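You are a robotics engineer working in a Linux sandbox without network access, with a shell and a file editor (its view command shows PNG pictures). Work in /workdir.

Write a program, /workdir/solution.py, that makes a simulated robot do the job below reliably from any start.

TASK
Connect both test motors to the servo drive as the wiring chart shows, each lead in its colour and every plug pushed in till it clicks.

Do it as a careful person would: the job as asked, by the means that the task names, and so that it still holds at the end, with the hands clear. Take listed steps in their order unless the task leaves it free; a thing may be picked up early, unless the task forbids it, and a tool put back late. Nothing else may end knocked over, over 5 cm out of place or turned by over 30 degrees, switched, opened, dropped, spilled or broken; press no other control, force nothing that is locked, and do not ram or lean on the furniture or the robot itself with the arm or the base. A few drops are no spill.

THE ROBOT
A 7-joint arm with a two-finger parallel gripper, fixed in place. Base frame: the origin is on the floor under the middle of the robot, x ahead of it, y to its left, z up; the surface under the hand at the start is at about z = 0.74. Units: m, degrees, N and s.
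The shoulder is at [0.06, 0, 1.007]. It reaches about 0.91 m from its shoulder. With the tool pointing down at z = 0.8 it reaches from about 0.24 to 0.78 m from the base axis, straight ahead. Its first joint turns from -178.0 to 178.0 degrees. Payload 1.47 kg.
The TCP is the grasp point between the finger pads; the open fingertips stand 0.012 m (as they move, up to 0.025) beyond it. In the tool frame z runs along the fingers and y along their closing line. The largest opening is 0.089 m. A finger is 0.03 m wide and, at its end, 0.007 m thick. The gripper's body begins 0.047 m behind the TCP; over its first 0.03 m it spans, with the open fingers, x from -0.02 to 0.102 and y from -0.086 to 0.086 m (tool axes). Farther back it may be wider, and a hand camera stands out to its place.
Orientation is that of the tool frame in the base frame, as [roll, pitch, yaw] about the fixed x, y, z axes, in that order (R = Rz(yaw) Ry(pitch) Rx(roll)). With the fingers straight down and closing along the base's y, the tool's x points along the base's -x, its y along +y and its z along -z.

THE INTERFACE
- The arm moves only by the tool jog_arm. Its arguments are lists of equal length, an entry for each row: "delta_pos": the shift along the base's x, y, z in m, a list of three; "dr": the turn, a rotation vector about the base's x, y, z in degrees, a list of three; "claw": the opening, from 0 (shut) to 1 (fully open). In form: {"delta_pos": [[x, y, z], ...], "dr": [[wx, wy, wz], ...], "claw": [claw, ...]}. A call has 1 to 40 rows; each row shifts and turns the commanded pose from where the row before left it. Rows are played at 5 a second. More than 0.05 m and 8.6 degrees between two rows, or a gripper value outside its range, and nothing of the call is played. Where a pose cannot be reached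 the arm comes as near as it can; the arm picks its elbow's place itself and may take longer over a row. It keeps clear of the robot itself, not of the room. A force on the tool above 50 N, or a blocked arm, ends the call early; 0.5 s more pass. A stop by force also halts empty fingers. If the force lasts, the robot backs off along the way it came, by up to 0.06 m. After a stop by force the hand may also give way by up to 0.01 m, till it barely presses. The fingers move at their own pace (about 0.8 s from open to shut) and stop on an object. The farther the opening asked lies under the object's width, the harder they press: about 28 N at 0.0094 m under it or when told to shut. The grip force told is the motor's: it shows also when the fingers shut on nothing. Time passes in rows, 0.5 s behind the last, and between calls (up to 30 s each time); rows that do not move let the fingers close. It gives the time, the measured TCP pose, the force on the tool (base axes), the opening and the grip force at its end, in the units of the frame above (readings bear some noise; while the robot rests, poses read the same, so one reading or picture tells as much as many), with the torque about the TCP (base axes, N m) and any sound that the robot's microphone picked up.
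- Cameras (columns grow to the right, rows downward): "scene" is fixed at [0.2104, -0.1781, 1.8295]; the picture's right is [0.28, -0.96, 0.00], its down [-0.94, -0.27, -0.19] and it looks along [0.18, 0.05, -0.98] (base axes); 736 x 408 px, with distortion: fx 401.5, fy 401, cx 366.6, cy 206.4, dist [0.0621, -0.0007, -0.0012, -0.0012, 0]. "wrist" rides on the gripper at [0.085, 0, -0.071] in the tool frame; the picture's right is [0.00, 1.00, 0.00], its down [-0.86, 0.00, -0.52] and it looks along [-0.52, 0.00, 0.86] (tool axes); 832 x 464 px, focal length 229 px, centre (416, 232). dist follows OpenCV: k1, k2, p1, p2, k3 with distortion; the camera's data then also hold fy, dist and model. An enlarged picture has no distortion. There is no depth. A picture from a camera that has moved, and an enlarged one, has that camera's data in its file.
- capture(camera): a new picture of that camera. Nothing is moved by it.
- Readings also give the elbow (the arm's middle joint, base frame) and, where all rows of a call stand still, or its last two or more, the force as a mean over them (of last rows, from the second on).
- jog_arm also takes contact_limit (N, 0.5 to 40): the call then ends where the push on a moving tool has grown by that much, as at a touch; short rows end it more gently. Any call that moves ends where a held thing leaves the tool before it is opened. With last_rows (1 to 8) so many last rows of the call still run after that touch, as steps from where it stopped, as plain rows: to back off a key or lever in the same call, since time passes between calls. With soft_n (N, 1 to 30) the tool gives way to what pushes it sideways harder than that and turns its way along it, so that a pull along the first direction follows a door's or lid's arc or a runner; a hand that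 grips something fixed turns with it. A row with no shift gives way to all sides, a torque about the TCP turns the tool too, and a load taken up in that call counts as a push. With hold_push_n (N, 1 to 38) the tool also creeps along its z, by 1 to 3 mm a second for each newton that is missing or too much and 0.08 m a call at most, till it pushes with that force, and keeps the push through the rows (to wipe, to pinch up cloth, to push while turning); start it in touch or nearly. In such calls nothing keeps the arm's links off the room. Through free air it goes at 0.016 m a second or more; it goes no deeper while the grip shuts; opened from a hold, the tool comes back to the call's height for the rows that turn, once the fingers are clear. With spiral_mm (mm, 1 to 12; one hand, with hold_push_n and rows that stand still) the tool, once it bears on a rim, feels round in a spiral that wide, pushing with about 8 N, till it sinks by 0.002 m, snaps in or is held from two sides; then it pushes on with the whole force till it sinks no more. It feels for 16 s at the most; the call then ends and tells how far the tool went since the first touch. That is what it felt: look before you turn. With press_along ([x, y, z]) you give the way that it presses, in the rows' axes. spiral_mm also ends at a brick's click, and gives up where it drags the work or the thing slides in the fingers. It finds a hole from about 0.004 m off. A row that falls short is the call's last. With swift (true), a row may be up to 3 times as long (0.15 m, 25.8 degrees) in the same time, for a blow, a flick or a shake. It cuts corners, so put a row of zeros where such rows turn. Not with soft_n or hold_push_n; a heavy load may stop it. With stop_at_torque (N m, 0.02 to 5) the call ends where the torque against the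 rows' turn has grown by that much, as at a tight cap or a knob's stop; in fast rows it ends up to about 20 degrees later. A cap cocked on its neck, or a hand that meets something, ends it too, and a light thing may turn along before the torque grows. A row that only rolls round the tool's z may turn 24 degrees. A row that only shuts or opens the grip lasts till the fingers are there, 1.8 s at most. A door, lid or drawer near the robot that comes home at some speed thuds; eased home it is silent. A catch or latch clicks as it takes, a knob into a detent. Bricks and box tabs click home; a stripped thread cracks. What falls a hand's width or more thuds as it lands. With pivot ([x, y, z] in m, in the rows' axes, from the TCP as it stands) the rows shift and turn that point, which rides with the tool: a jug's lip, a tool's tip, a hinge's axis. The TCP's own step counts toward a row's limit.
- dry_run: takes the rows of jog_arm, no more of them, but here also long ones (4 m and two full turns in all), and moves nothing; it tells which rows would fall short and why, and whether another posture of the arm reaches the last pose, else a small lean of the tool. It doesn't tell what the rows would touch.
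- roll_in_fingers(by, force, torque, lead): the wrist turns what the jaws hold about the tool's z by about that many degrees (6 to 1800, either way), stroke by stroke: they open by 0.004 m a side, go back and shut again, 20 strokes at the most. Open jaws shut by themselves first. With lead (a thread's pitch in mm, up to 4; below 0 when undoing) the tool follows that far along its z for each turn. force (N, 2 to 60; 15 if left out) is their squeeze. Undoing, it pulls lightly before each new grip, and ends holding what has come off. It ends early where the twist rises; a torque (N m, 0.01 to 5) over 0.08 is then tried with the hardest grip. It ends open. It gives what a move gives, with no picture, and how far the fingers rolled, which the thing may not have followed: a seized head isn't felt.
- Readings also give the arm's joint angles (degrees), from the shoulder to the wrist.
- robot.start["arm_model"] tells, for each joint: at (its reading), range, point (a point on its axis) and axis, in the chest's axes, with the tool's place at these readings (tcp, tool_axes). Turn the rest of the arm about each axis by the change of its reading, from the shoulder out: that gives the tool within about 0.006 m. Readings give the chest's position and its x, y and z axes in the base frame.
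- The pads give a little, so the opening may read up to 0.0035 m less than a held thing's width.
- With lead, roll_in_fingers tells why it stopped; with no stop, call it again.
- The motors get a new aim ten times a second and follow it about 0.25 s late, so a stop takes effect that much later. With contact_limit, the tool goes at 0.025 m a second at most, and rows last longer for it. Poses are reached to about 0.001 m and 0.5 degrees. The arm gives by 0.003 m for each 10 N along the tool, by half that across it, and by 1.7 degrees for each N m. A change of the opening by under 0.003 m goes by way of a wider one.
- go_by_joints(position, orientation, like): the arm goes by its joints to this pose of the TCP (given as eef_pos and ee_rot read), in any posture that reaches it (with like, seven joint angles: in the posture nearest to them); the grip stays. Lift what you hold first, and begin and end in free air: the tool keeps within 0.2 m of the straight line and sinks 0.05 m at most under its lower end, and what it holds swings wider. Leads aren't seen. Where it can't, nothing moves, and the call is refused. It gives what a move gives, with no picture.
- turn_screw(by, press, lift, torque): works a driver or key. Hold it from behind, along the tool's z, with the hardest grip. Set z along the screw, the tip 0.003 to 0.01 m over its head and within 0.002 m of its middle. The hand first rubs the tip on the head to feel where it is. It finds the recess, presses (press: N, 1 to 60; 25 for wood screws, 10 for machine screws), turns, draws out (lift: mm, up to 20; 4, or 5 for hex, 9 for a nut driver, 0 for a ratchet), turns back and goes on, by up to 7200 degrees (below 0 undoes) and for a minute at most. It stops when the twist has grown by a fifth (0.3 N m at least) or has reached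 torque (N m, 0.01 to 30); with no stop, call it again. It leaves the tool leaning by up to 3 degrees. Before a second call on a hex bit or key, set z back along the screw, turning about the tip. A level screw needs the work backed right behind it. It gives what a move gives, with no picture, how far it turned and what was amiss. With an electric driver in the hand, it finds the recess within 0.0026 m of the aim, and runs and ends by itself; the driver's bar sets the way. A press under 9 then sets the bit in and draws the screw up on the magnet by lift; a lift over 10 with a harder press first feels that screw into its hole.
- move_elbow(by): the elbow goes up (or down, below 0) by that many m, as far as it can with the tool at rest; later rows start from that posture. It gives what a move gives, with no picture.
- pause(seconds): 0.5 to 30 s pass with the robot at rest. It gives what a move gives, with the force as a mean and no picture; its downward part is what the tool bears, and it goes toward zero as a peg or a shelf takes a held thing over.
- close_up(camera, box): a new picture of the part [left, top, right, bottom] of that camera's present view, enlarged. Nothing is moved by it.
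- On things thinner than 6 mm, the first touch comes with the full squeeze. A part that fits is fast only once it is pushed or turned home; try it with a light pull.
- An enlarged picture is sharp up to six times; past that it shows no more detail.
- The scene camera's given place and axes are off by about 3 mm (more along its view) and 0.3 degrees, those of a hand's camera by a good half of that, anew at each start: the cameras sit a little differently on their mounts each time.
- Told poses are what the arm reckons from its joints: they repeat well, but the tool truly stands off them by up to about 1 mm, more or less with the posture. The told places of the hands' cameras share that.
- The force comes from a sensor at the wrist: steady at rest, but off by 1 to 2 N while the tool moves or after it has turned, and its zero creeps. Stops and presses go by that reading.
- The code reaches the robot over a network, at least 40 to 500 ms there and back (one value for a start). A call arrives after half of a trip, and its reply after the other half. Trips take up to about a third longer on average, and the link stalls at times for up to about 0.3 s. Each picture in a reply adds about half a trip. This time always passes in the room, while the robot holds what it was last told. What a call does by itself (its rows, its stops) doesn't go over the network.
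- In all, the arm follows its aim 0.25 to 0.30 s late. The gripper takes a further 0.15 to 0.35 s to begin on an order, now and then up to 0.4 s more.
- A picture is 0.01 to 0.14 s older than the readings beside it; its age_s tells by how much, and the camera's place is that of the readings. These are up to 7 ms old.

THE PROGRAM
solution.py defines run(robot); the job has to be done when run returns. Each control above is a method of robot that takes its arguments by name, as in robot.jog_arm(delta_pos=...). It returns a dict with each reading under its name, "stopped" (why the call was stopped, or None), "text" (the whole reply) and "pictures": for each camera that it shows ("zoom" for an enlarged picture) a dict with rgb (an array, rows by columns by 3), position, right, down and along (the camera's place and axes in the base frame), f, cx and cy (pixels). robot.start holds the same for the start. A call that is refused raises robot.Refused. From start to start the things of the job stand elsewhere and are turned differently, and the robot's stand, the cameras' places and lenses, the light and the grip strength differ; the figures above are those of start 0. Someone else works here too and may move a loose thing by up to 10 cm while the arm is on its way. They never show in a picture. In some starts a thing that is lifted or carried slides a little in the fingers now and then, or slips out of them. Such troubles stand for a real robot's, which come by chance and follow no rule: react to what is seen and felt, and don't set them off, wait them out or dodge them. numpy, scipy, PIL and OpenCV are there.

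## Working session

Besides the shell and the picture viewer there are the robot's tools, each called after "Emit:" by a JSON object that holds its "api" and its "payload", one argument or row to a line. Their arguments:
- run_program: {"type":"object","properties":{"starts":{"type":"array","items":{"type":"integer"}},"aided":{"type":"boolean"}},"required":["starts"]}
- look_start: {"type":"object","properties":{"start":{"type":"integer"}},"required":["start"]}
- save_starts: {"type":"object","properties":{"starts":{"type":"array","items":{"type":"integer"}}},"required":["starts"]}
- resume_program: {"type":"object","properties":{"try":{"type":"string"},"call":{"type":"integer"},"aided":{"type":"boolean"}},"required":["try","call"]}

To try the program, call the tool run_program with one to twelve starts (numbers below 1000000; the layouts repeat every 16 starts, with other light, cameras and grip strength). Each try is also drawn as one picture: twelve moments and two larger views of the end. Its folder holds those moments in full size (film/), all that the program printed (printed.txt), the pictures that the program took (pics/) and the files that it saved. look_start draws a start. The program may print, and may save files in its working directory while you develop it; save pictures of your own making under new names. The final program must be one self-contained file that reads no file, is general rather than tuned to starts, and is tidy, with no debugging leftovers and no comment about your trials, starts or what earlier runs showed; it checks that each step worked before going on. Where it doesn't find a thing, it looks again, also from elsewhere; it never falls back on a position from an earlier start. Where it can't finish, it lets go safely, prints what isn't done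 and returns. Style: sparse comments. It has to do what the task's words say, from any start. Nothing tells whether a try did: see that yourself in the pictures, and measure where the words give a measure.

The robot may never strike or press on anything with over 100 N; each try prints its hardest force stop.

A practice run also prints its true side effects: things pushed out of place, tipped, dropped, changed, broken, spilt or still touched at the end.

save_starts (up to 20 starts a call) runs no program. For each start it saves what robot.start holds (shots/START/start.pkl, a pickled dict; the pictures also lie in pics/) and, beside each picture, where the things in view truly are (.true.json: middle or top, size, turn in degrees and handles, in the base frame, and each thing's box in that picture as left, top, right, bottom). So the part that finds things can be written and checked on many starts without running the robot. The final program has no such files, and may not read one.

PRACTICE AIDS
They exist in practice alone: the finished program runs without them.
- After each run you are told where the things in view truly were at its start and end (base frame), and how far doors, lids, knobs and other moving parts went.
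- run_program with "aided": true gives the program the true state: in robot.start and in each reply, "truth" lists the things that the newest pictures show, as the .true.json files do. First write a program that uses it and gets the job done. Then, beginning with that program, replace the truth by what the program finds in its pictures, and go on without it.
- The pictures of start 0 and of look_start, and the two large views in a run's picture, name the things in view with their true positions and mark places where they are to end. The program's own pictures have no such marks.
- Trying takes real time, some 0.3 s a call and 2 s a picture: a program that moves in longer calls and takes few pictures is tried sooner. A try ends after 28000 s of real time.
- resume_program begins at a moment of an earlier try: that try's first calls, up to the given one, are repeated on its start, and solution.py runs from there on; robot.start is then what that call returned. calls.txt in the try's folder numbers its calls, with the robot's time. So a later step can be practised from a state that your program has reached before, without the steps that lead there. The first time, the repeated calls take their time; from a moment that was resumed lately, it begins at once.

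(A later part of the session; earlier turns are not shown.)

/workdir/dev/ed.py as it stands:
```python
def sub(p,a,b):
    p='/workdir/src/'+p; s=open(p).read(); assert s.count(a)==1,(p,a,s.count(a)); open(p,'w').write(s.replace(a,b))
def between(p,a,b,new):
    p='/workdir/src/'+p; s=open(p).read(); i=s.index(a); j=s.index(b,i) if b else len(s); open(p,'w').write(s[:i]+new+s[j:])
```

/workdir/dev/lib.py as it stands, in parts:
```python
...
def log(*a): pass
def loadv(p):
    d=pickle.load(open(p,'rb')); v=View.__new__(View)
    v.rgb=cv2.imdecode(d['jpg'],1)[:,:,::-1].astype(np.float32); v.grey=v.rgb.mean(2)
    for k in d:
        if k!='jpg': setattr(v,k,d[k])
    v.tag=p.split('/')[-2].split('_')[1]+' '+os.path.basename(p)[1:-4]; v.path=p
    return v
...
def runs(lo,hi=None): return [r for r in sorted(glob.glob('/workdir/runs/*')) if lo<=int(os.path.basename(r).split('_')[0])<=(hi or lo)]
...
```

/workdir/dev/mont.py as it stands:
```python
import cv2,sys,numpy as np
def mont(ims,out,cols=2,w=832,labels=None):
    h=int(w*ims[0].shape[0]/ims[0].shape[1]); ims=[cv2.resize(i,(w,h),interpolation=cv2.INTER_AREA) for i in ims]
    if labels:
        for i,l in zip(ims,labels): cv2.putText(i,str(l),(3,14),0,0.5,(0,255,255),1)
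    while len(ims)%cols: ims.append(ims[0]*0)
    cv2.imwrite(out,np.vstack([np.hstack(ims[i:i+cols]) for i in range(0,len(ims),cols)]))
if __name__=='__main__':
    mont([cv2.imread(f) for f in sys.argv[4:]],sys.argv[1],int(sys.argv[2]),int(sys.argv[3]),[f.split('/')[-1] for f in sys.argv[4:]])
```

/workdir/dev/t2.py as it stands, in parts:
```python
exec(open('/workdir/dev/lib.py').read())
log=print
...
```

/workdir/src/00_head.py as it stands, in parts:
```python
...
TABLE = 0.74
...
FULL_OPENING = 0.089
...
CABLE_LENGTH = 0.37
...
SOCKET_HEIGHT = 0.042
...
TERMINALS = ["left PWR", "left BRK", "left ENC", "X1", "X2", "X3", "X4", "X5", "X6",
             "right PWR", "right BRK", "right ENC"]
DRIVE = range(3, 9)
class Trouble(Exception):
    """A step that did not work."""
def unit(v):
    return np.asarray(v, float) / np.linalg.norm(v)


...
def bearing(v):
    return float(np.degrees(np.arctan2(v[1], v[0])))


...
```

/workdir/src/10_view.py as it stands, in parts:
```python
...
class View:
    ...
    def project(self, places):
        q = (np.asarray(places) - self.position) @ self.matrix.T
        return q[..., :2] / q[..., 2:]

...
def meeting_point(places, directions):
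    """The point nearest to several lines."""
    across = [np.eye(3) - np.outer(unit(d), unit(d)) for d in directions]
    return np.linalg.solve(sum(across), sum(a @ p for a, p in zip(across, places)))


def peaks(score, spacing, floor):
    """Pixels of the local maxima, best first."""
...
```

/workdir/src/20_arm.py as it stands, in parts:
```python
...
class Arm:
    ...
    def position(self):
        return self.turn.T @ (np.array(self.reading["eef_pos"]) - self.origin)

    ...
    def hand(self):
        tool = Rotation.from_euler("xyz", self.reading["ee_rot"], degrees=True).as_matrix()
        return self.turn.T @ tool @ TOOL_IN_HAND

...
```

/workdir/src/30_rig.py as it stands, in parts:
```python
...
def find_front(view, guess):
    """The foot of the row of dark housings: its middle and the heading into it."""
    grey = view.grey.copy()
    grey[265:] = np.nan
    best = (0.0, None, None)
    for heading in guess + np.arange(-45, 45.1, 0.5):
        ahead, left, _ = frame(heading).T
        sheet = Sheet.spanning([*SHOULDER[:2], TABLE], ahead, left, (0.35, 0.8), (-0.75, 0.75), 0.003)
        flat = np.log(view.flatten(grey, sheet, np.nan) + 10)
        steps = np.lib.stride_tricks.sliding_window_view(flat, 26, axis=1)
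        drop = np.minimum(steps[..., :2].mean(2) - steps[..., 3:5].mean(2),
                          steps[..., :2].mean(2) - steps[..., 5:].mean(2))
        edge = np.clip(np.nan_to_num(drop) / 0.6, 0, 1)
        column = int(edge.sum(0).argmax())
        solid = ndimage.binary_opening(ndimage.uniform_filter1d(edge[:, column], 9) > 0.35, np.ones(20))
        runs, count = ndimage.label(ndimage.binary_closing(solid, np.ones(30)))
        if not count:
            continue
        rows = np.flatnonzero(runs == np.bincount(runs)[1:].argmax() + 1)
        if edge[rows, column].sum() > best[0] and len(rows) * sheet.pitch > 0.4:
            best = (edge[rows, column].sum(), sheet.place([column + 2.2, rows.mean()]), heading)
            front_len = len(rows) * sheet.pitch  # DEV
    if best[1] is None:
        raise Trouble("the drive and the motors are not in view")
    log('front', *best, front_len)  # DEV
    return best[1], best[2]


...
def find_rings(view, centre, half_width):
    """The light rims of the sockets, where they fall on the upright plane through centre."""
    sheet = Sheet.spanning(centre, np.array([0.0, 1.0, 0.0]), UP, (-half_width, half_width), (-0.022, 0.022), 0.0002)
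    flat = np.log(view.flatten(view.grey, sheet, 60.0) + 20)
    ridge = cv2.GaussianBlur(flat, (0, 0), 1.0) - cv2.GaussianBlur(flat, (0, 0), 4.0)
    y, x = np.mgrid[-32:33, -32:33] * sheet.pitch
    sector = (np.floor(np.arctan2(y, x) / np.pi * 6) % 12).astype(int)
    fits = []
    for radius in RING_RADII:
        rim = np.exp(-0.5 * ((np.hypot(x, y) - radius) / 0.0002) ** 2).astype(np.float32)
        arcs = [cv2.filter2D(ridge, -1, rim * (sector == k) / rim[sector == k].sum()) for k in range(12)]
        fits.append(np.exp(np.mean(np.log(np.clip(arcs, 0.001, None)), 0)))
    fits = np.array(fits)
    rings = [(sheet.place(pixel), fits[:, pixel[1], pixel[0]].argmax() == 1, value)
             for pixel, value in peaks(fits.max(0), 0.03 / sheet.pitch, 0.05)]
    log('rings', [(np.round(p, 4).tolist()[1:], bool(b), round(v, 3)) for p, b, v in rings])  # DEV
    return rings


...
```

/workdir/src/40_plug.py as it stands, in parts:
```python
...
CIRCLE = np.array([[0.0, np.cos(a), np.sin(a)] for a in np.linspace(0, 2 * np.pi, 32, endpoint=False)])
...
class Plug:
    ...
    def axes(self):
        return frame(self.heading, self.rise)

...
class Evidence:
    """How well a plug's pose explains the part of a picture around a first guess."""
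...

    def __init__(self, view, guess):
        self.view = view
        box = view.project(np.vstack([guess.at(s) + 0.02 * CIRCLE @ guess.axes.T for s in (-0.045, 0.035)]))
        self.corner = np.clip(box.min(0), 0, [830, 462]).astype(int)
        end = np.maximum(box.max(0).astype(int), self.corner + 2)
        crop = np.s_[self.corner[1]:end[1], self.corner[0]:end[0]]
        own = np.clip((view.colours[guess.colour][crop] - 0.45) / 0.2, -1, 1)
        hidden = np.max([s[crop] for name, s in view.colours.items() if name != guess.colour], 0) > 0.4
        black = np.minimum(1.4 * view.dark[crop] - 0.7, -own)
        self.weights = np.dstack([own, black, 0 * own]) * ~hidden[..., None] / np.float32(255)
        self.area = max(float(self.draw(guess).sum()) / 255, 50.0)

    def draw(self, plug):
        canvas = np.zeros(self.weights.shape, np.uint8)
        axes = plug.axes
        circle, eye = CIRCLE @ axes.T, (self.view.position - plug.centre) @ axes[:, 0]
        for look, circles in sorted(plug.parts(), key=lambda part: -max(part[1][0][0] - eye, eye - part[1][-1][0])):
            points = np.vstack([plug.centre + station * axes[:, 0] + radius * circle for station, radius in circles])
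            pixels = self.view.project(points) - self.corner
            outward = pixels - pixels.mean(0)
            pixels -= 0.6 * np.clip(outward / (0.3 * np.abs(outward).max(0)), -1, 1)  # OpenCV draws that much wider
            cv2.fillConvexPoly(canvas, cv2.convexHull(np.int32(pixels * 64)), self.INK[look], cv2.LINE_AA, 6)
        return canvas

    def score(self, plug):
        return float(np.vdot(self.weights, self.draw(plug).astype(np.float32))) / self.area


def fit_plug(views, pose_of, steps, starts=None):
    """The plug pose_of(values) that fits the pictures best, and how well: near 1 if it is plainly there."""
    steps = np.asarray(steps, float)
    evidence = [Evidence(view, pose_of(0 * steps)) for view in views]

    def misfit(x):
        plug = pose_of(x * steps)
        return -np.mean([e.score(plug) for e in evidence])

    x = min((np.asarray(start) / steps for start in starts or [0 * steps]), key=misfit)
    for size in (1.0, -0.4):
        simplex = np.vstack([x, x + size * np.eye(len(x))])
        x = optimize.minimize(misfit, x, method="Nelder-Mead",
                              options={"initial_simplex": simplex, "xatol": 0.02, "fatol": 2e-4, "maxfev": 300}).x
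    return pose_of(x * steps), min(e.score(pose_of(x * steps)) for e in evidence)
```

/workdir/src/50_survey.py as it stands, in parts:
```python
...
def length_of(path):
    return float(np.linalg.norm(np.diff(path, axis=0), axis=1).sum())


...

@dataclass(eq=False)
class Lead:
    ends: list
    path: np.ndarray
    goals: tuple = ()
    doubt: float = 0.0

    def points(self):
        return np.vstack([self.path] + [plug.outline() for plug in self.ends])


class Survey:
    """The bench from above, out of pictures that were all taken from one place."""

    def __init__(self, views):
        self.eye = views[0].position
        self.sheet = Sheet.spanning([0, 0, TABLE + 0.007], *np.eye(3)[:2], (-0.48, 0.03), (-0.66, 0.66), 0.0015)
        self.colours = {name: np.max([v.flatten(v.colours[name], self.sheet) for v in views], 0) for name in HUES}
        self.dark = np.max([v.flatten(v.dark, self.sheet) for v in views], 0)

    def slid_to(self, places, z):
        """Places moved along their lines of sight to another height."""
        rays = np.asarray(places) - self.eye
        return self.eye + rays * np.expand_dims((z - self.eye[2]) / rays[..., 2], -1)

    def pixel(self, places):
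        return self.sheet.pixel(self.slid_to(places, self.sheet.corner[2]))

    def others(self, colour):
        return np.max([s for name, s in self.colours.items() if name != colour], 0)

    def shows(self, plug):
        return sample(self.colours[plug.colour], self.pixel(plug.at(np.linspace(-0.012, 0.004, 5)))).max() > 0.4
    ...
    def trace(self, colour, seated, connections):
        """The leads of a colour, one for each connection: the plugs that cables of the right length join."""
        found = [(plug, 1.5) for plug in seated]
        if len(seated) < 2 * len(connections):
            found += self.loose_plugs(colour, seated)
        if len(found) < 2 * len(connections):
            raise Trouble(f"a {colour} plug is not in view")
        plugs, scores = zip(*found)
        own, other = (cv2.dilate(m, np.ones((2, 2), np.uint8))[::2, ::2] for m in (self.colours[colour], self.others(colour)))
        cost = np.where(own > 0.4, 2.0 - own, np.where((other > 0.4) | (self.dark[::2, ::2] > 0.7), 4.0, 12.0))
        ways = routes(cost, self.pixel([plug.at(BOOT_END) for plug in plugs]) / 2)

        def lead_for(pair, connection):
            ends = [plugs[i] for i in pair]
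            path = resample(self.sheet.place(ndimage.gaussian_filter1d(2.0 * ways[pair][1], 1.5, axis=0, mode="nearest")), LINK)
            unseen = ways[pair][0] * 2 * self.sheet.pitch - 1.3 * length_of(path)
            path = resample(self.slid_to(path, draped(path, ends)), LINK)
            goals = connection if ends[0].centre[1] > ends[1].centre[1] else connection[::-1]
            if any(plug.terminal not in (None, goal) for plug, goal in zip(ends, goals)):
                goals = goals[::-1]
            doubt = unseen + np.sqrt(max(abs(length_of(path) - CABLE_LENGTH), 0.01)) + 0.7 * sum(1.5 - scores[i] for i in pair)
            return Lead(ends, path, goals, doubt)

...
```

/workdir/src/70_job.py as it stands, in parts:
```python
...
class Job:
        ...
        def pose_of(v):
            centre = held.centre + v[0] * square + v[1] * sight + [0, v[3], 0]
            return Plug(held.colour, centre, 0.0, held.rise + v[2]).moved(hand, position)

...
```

View /workdir/v/a.png

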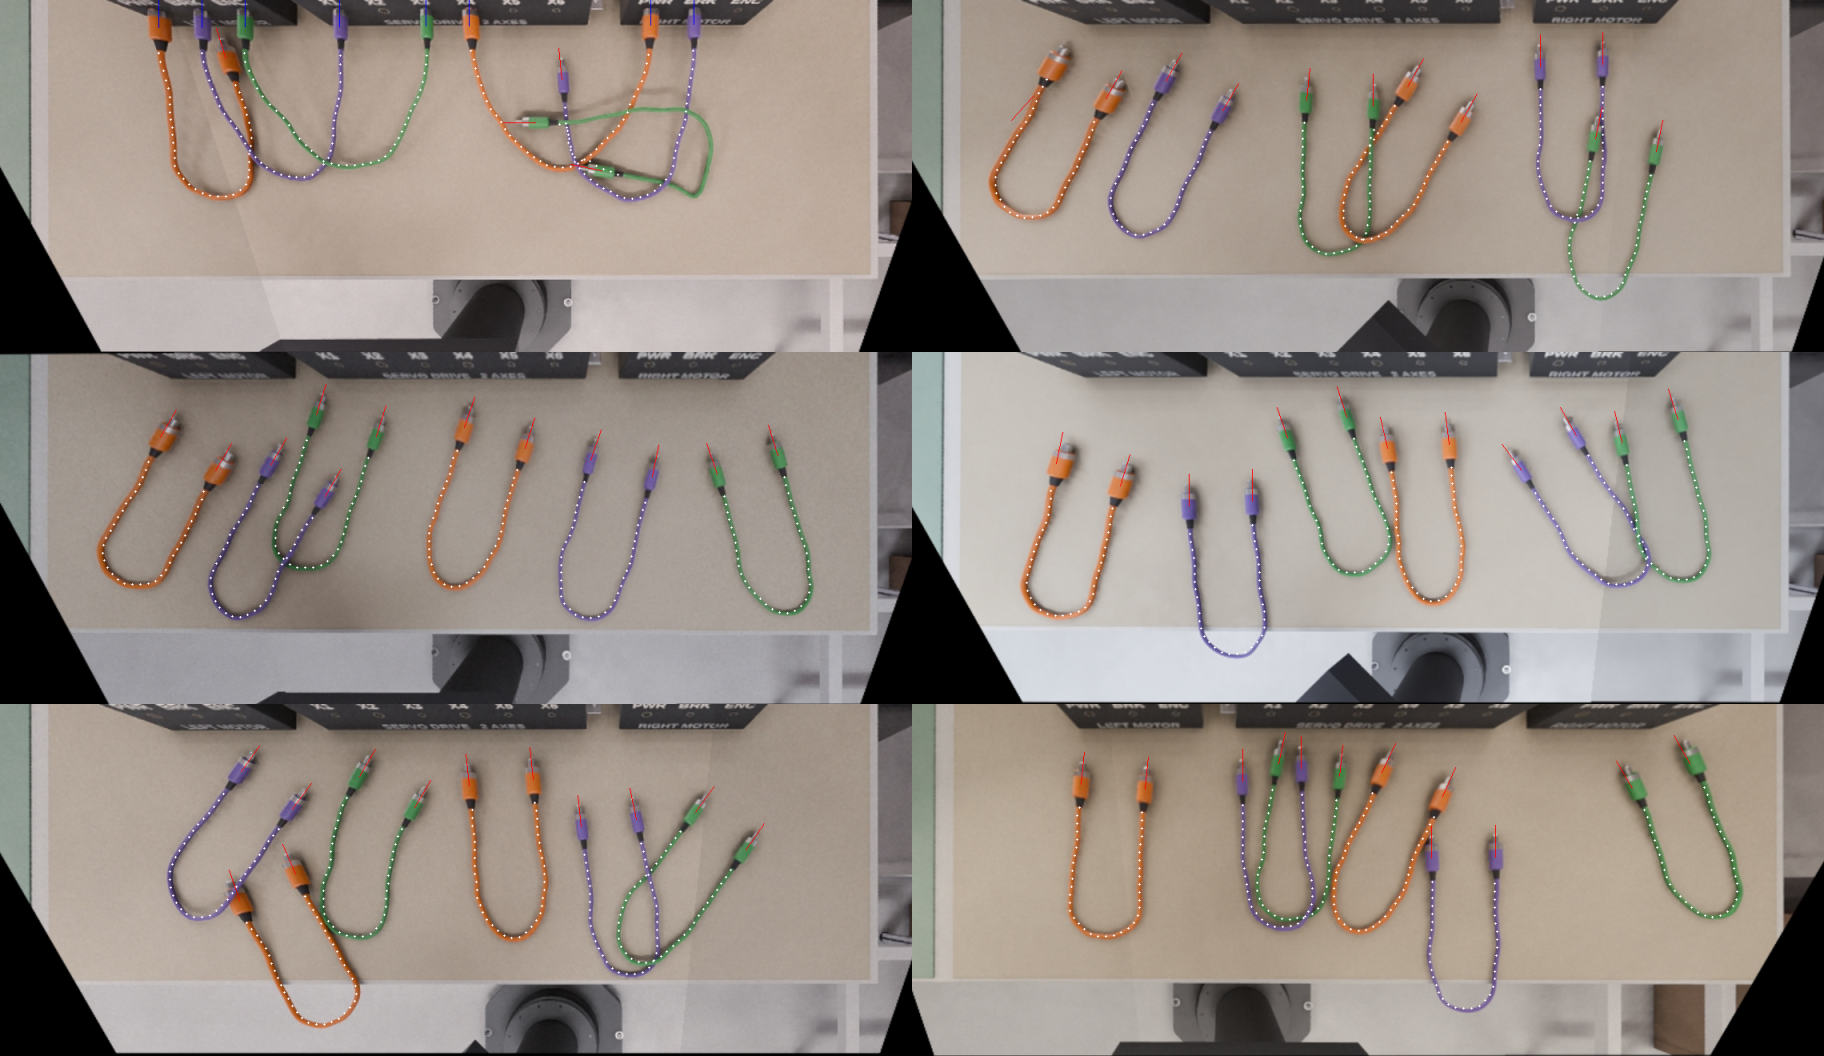

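```bash
cd /workdir && python3 - <<'E'
exec(open('dev/ed.py').read())
sub('50_survey.py','> 0.7), 4.0, 12.0))','> 0.7), 8.0, 24.0))')
sub('50_survey.py','''            unseen = ways[pair][0] * 2 * self.sheet.pitch - 1.3 * length_of(path)''','''            unseen = max(ways[pair][0] * self.sheet.pitch - 0.7 * length_of(path), 0.0)''')
sub('50_survey.py','''            doubt = unseen + np.sqrt(max(abs(length_of(path) - CABLE_LENGTH), 0.01)) + 0.7 * sum(1.5 - scores[i] for i in pair)
            return Lead(ends, path, goals, doubt)''','''            misfit = np.interp(abs(length_of(path) - CABLE_LENGTH), (0.015, 0.07, 0.5), (0.0, 0.22, 0.6))
            return Lead(ends, path, goals, unseen + misfit + 0.7 * sum(1.5 - scores[i] for i in pair))''')
sub('50_survey.py','''    def points(self):''','''    def path_from(self, end):
        return self.path[::-1] if end else self.path

    def points(self):''')

# rig
sub('30_rig.py','''    """The foot of the row of dark housings: its middle and the heading into it."""''','''    """The foot of the row of dark housings: how much of it shows, its middle and the heading into it."""''')
sub('30_rig.py','    return best[1], best[2]\n','    return best\n')
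sub('30_rig.py','''peaks(fits.max(0), 0.03 / sheet.pitch, 0.05)]''','''peaks(fits.max(0), 0.03 / sheet.pitch, 0.07)]''')
sub('30_rig.py','(-0.022, 0.022), 0.0002)','(-0.017, 0.017), 0.0002)')
sub('30_rig.py','''    fits = np.array(fits)
''','''    fits = np.array(fits)
    fits[:, :28] = fits[:, -28:] = 0.0
''')
between('30_rig.py','@dataclass\nclass Socket',None,'''@dataclass
class Socket:
    mouth: np.ndarray
    heading: float
    wide: bool


def map_sockets(views):
    """The twelve sockets from the left, from pictures taken along the rig."""
    sightings = sorted(((place, wide, view.position) for view in views for place, wide, _ in
                        find_rings(view, [0.0, view.position[1], TABLE + SOCKET_HEIGHT], 0.16)), key=lambda s: -s[0][1])
    breaks = [0] + [i for i in range(1, len(sightings)) if sightings[i - 1][0][1] - sightings[i][0][1] > 0.012]
    found = []
    for start, end in zip(breaks, breaks[1:] + [len(sightings)]):
        groups = (group for size in range(end - start, 1, -1) for group in itertools.combinations(sightings[start:end], size))
        for group in groups:
            mouth = meeting_point([eye for _, _, eye in group], [place - eye for place, _, eye in group])
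            miss = max(np.linalg.norm(np.cross(mouth - eye, unit(place - eye))) for place, _, eye in group)
            if miss < 0.0015 and abs(mouth[2] - TABLE - SOCKET_HEIGHT) < 0.008:
                log('socket', mouth, len(group), miss)  # DEV
                found.append((mouth, np.mean([wide for _, wide, _ in group]) > 0.5))
                break
    if len(found) != len(TERMINALS):
        raise Trouble(f"{len(found)} sockets were seen instead of {len(TERMINALS)}")
    sockets = []
    for housing in (range(0, 3), DRIVE, range(9, 12)):
        heading = bearing(found[housing[0]][0] - found[housing[-1]][0]) - 90.0
        sockets += [Socket(found[k][0], heading, found[k][1]) for k in housing]
    return sockets


''')

# plug: clipped by the pads
sub('40_plug.py','''    def __init__(self, view, guess):
        self.view = view''','''    def __init__(self, view, guess, gap):
        self.view, self.gap = view, gap''')
sub('40_plug.py','''        circle, eye = CIRCLE @ axes.T, (self.view.position - plug.centre) @ axes[:, 0]''','''        eye = (self.view.position - plug.centre) @ axes[:, 0]''')
sub('40_plug.py','''            points = np.vstack([plug.centre + station * axes[:, 0] + radius * circle for station, radius in circles])
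            pixels = self.view.project(points) - self.corner''','''            points = np.vstack([radius * CIRCLE + [station, 0, 0] for station, radius in circles])
            points[:, 1] = points[:, 1].clip(-self.gap / 2, self.gap / 2)
            pixels = self.view.project(plug.centre + points @ axes.T) - self.corner''')
between('40_plug.py','def fit_plug',None,'''def fit_plug(views, pose_of, steps, starts, stiffness=0.0, gap=FULL_OPENING):
    """The plug pose_of(values) that fits the pictures best, and how well: near 1 if it is plainly there.

    stiffness holds the values back, and gap is how much of the plug's width shows between the fingers.
    """
    steps = np.asarray(steps, float)
    evidence = [Evidence(view, pose_of(0 * steps), gap) for view in views]

    def misfit(x):
        plug = pose_of(x * steps)
        return np.sum(stiffness * np.abs(x)) - np.mean([e.score(plug) for e in evidence])

    x = min((np.asarray(start) / steps for start in starts), key=misfit)
    for size in (1.0, -0.4):
        simplex = np.vstack([x, x + size * np.eye(len(x))])
        x = optimize.minimize(misfit, x, method="Nelder-Mead",
                              options={"initial_simplex": simplex, "xatol": 0.02, "fatol": 2e-4, "maxfev": 300}).x
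    return pose_of(x * steps), min(e.score(pose_of(x * steps)) for e in evidence)


''')
E
cat > /tmp/a.py <<'E'
exec(open('/workdir/dev/lib.py').read())
r=runs(10)[0]
L=[l for l in open(r+'/log.txt') if 'inhand' in l]
for extra in (-0.0003,0,0.0003,0.0006):
  E=[]
  for f,l in list(zip(sorted(glob.glob(r+'/v*in_hand.pkl')),L))[:24]:
    v=loadv(f); v.position=v.position+v.hand@[-0.0007,0,0.0026]
    c=np.array(eval(l[l.index('['):l.index(']')+1]))+[0,0,0.002]; h,rise=map(float,l[l.index(']')+1:].split()[:2])
    T=[t for t in v.truth if 'plug' in t['name']]
    t=min(T,key=lambda t:np.linalg.norm(v.turn.T@(np.array(t['centre'])-v.origin)-c)); col=t['name'].split()[0]
    tc=v.turn.T@(np.array(t['centre'])-v.origin)
    if np.linalg.norm(tc-c)>0.01: continue
    p,s=fit_plug([v],lambda x:Plug(col,c+x[:3],h,rise+x[3]),(0.002,0.001,0.002,3),[(0,0,0,0)],gap=v.width+extra)
    E.append([col=='orange',*(p.centre-tc)*1000,p.rise-t['tilt']+90,s])
  E=np.array(E)
  for o in (0,1): print(extra,E[E[:,0]==o].mean(0).round(2),E[E[:,0]==o].std(0).round(2))
E
python3 /tmp/a.py
```

```text
-0.0003 [ 0.   -0.2  -0.28  0.13 -0.31  0.85] [0.   0.89 0.48 0.74 0.8  0.02]
-0.0003 [ 1.    0.95 -0.36 -0.97 -0.21  0.8 ] [0.   0.57 0.35 0.79 0.25 0.04]
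0 [ 0.    0.51 -0.28 -0.5   0.23  0.84] [0.   0.82 0.47 0.61 0.63 0.02]
0 [ 1.    1.4  -0.36 -1.39  0.01  0.78] [0.   0.62 0.35 0.86 0.2  0.04]
0.0003 [ 0.    1.03 -0.29 -1.    0.54  0.83] [0.   0.73 0.47 0.6  0.53 0.02]
0.0003 [ 1.    2.05 -0.36 -1.95  0.4   0.77] [0.   0.55 0.35 0.8  0.34 0.04]
0.0006 [ 0.    1.23 -0.3  -1.18  0.67  0.82] [0.   0.79 0.47 0.68 0.46 0.02]
0.0006 [ 1.    2.04 -0.36 -1.94  0.37  0.76] [0.   0.56 0.35 0.82 0.23 0.04]
```

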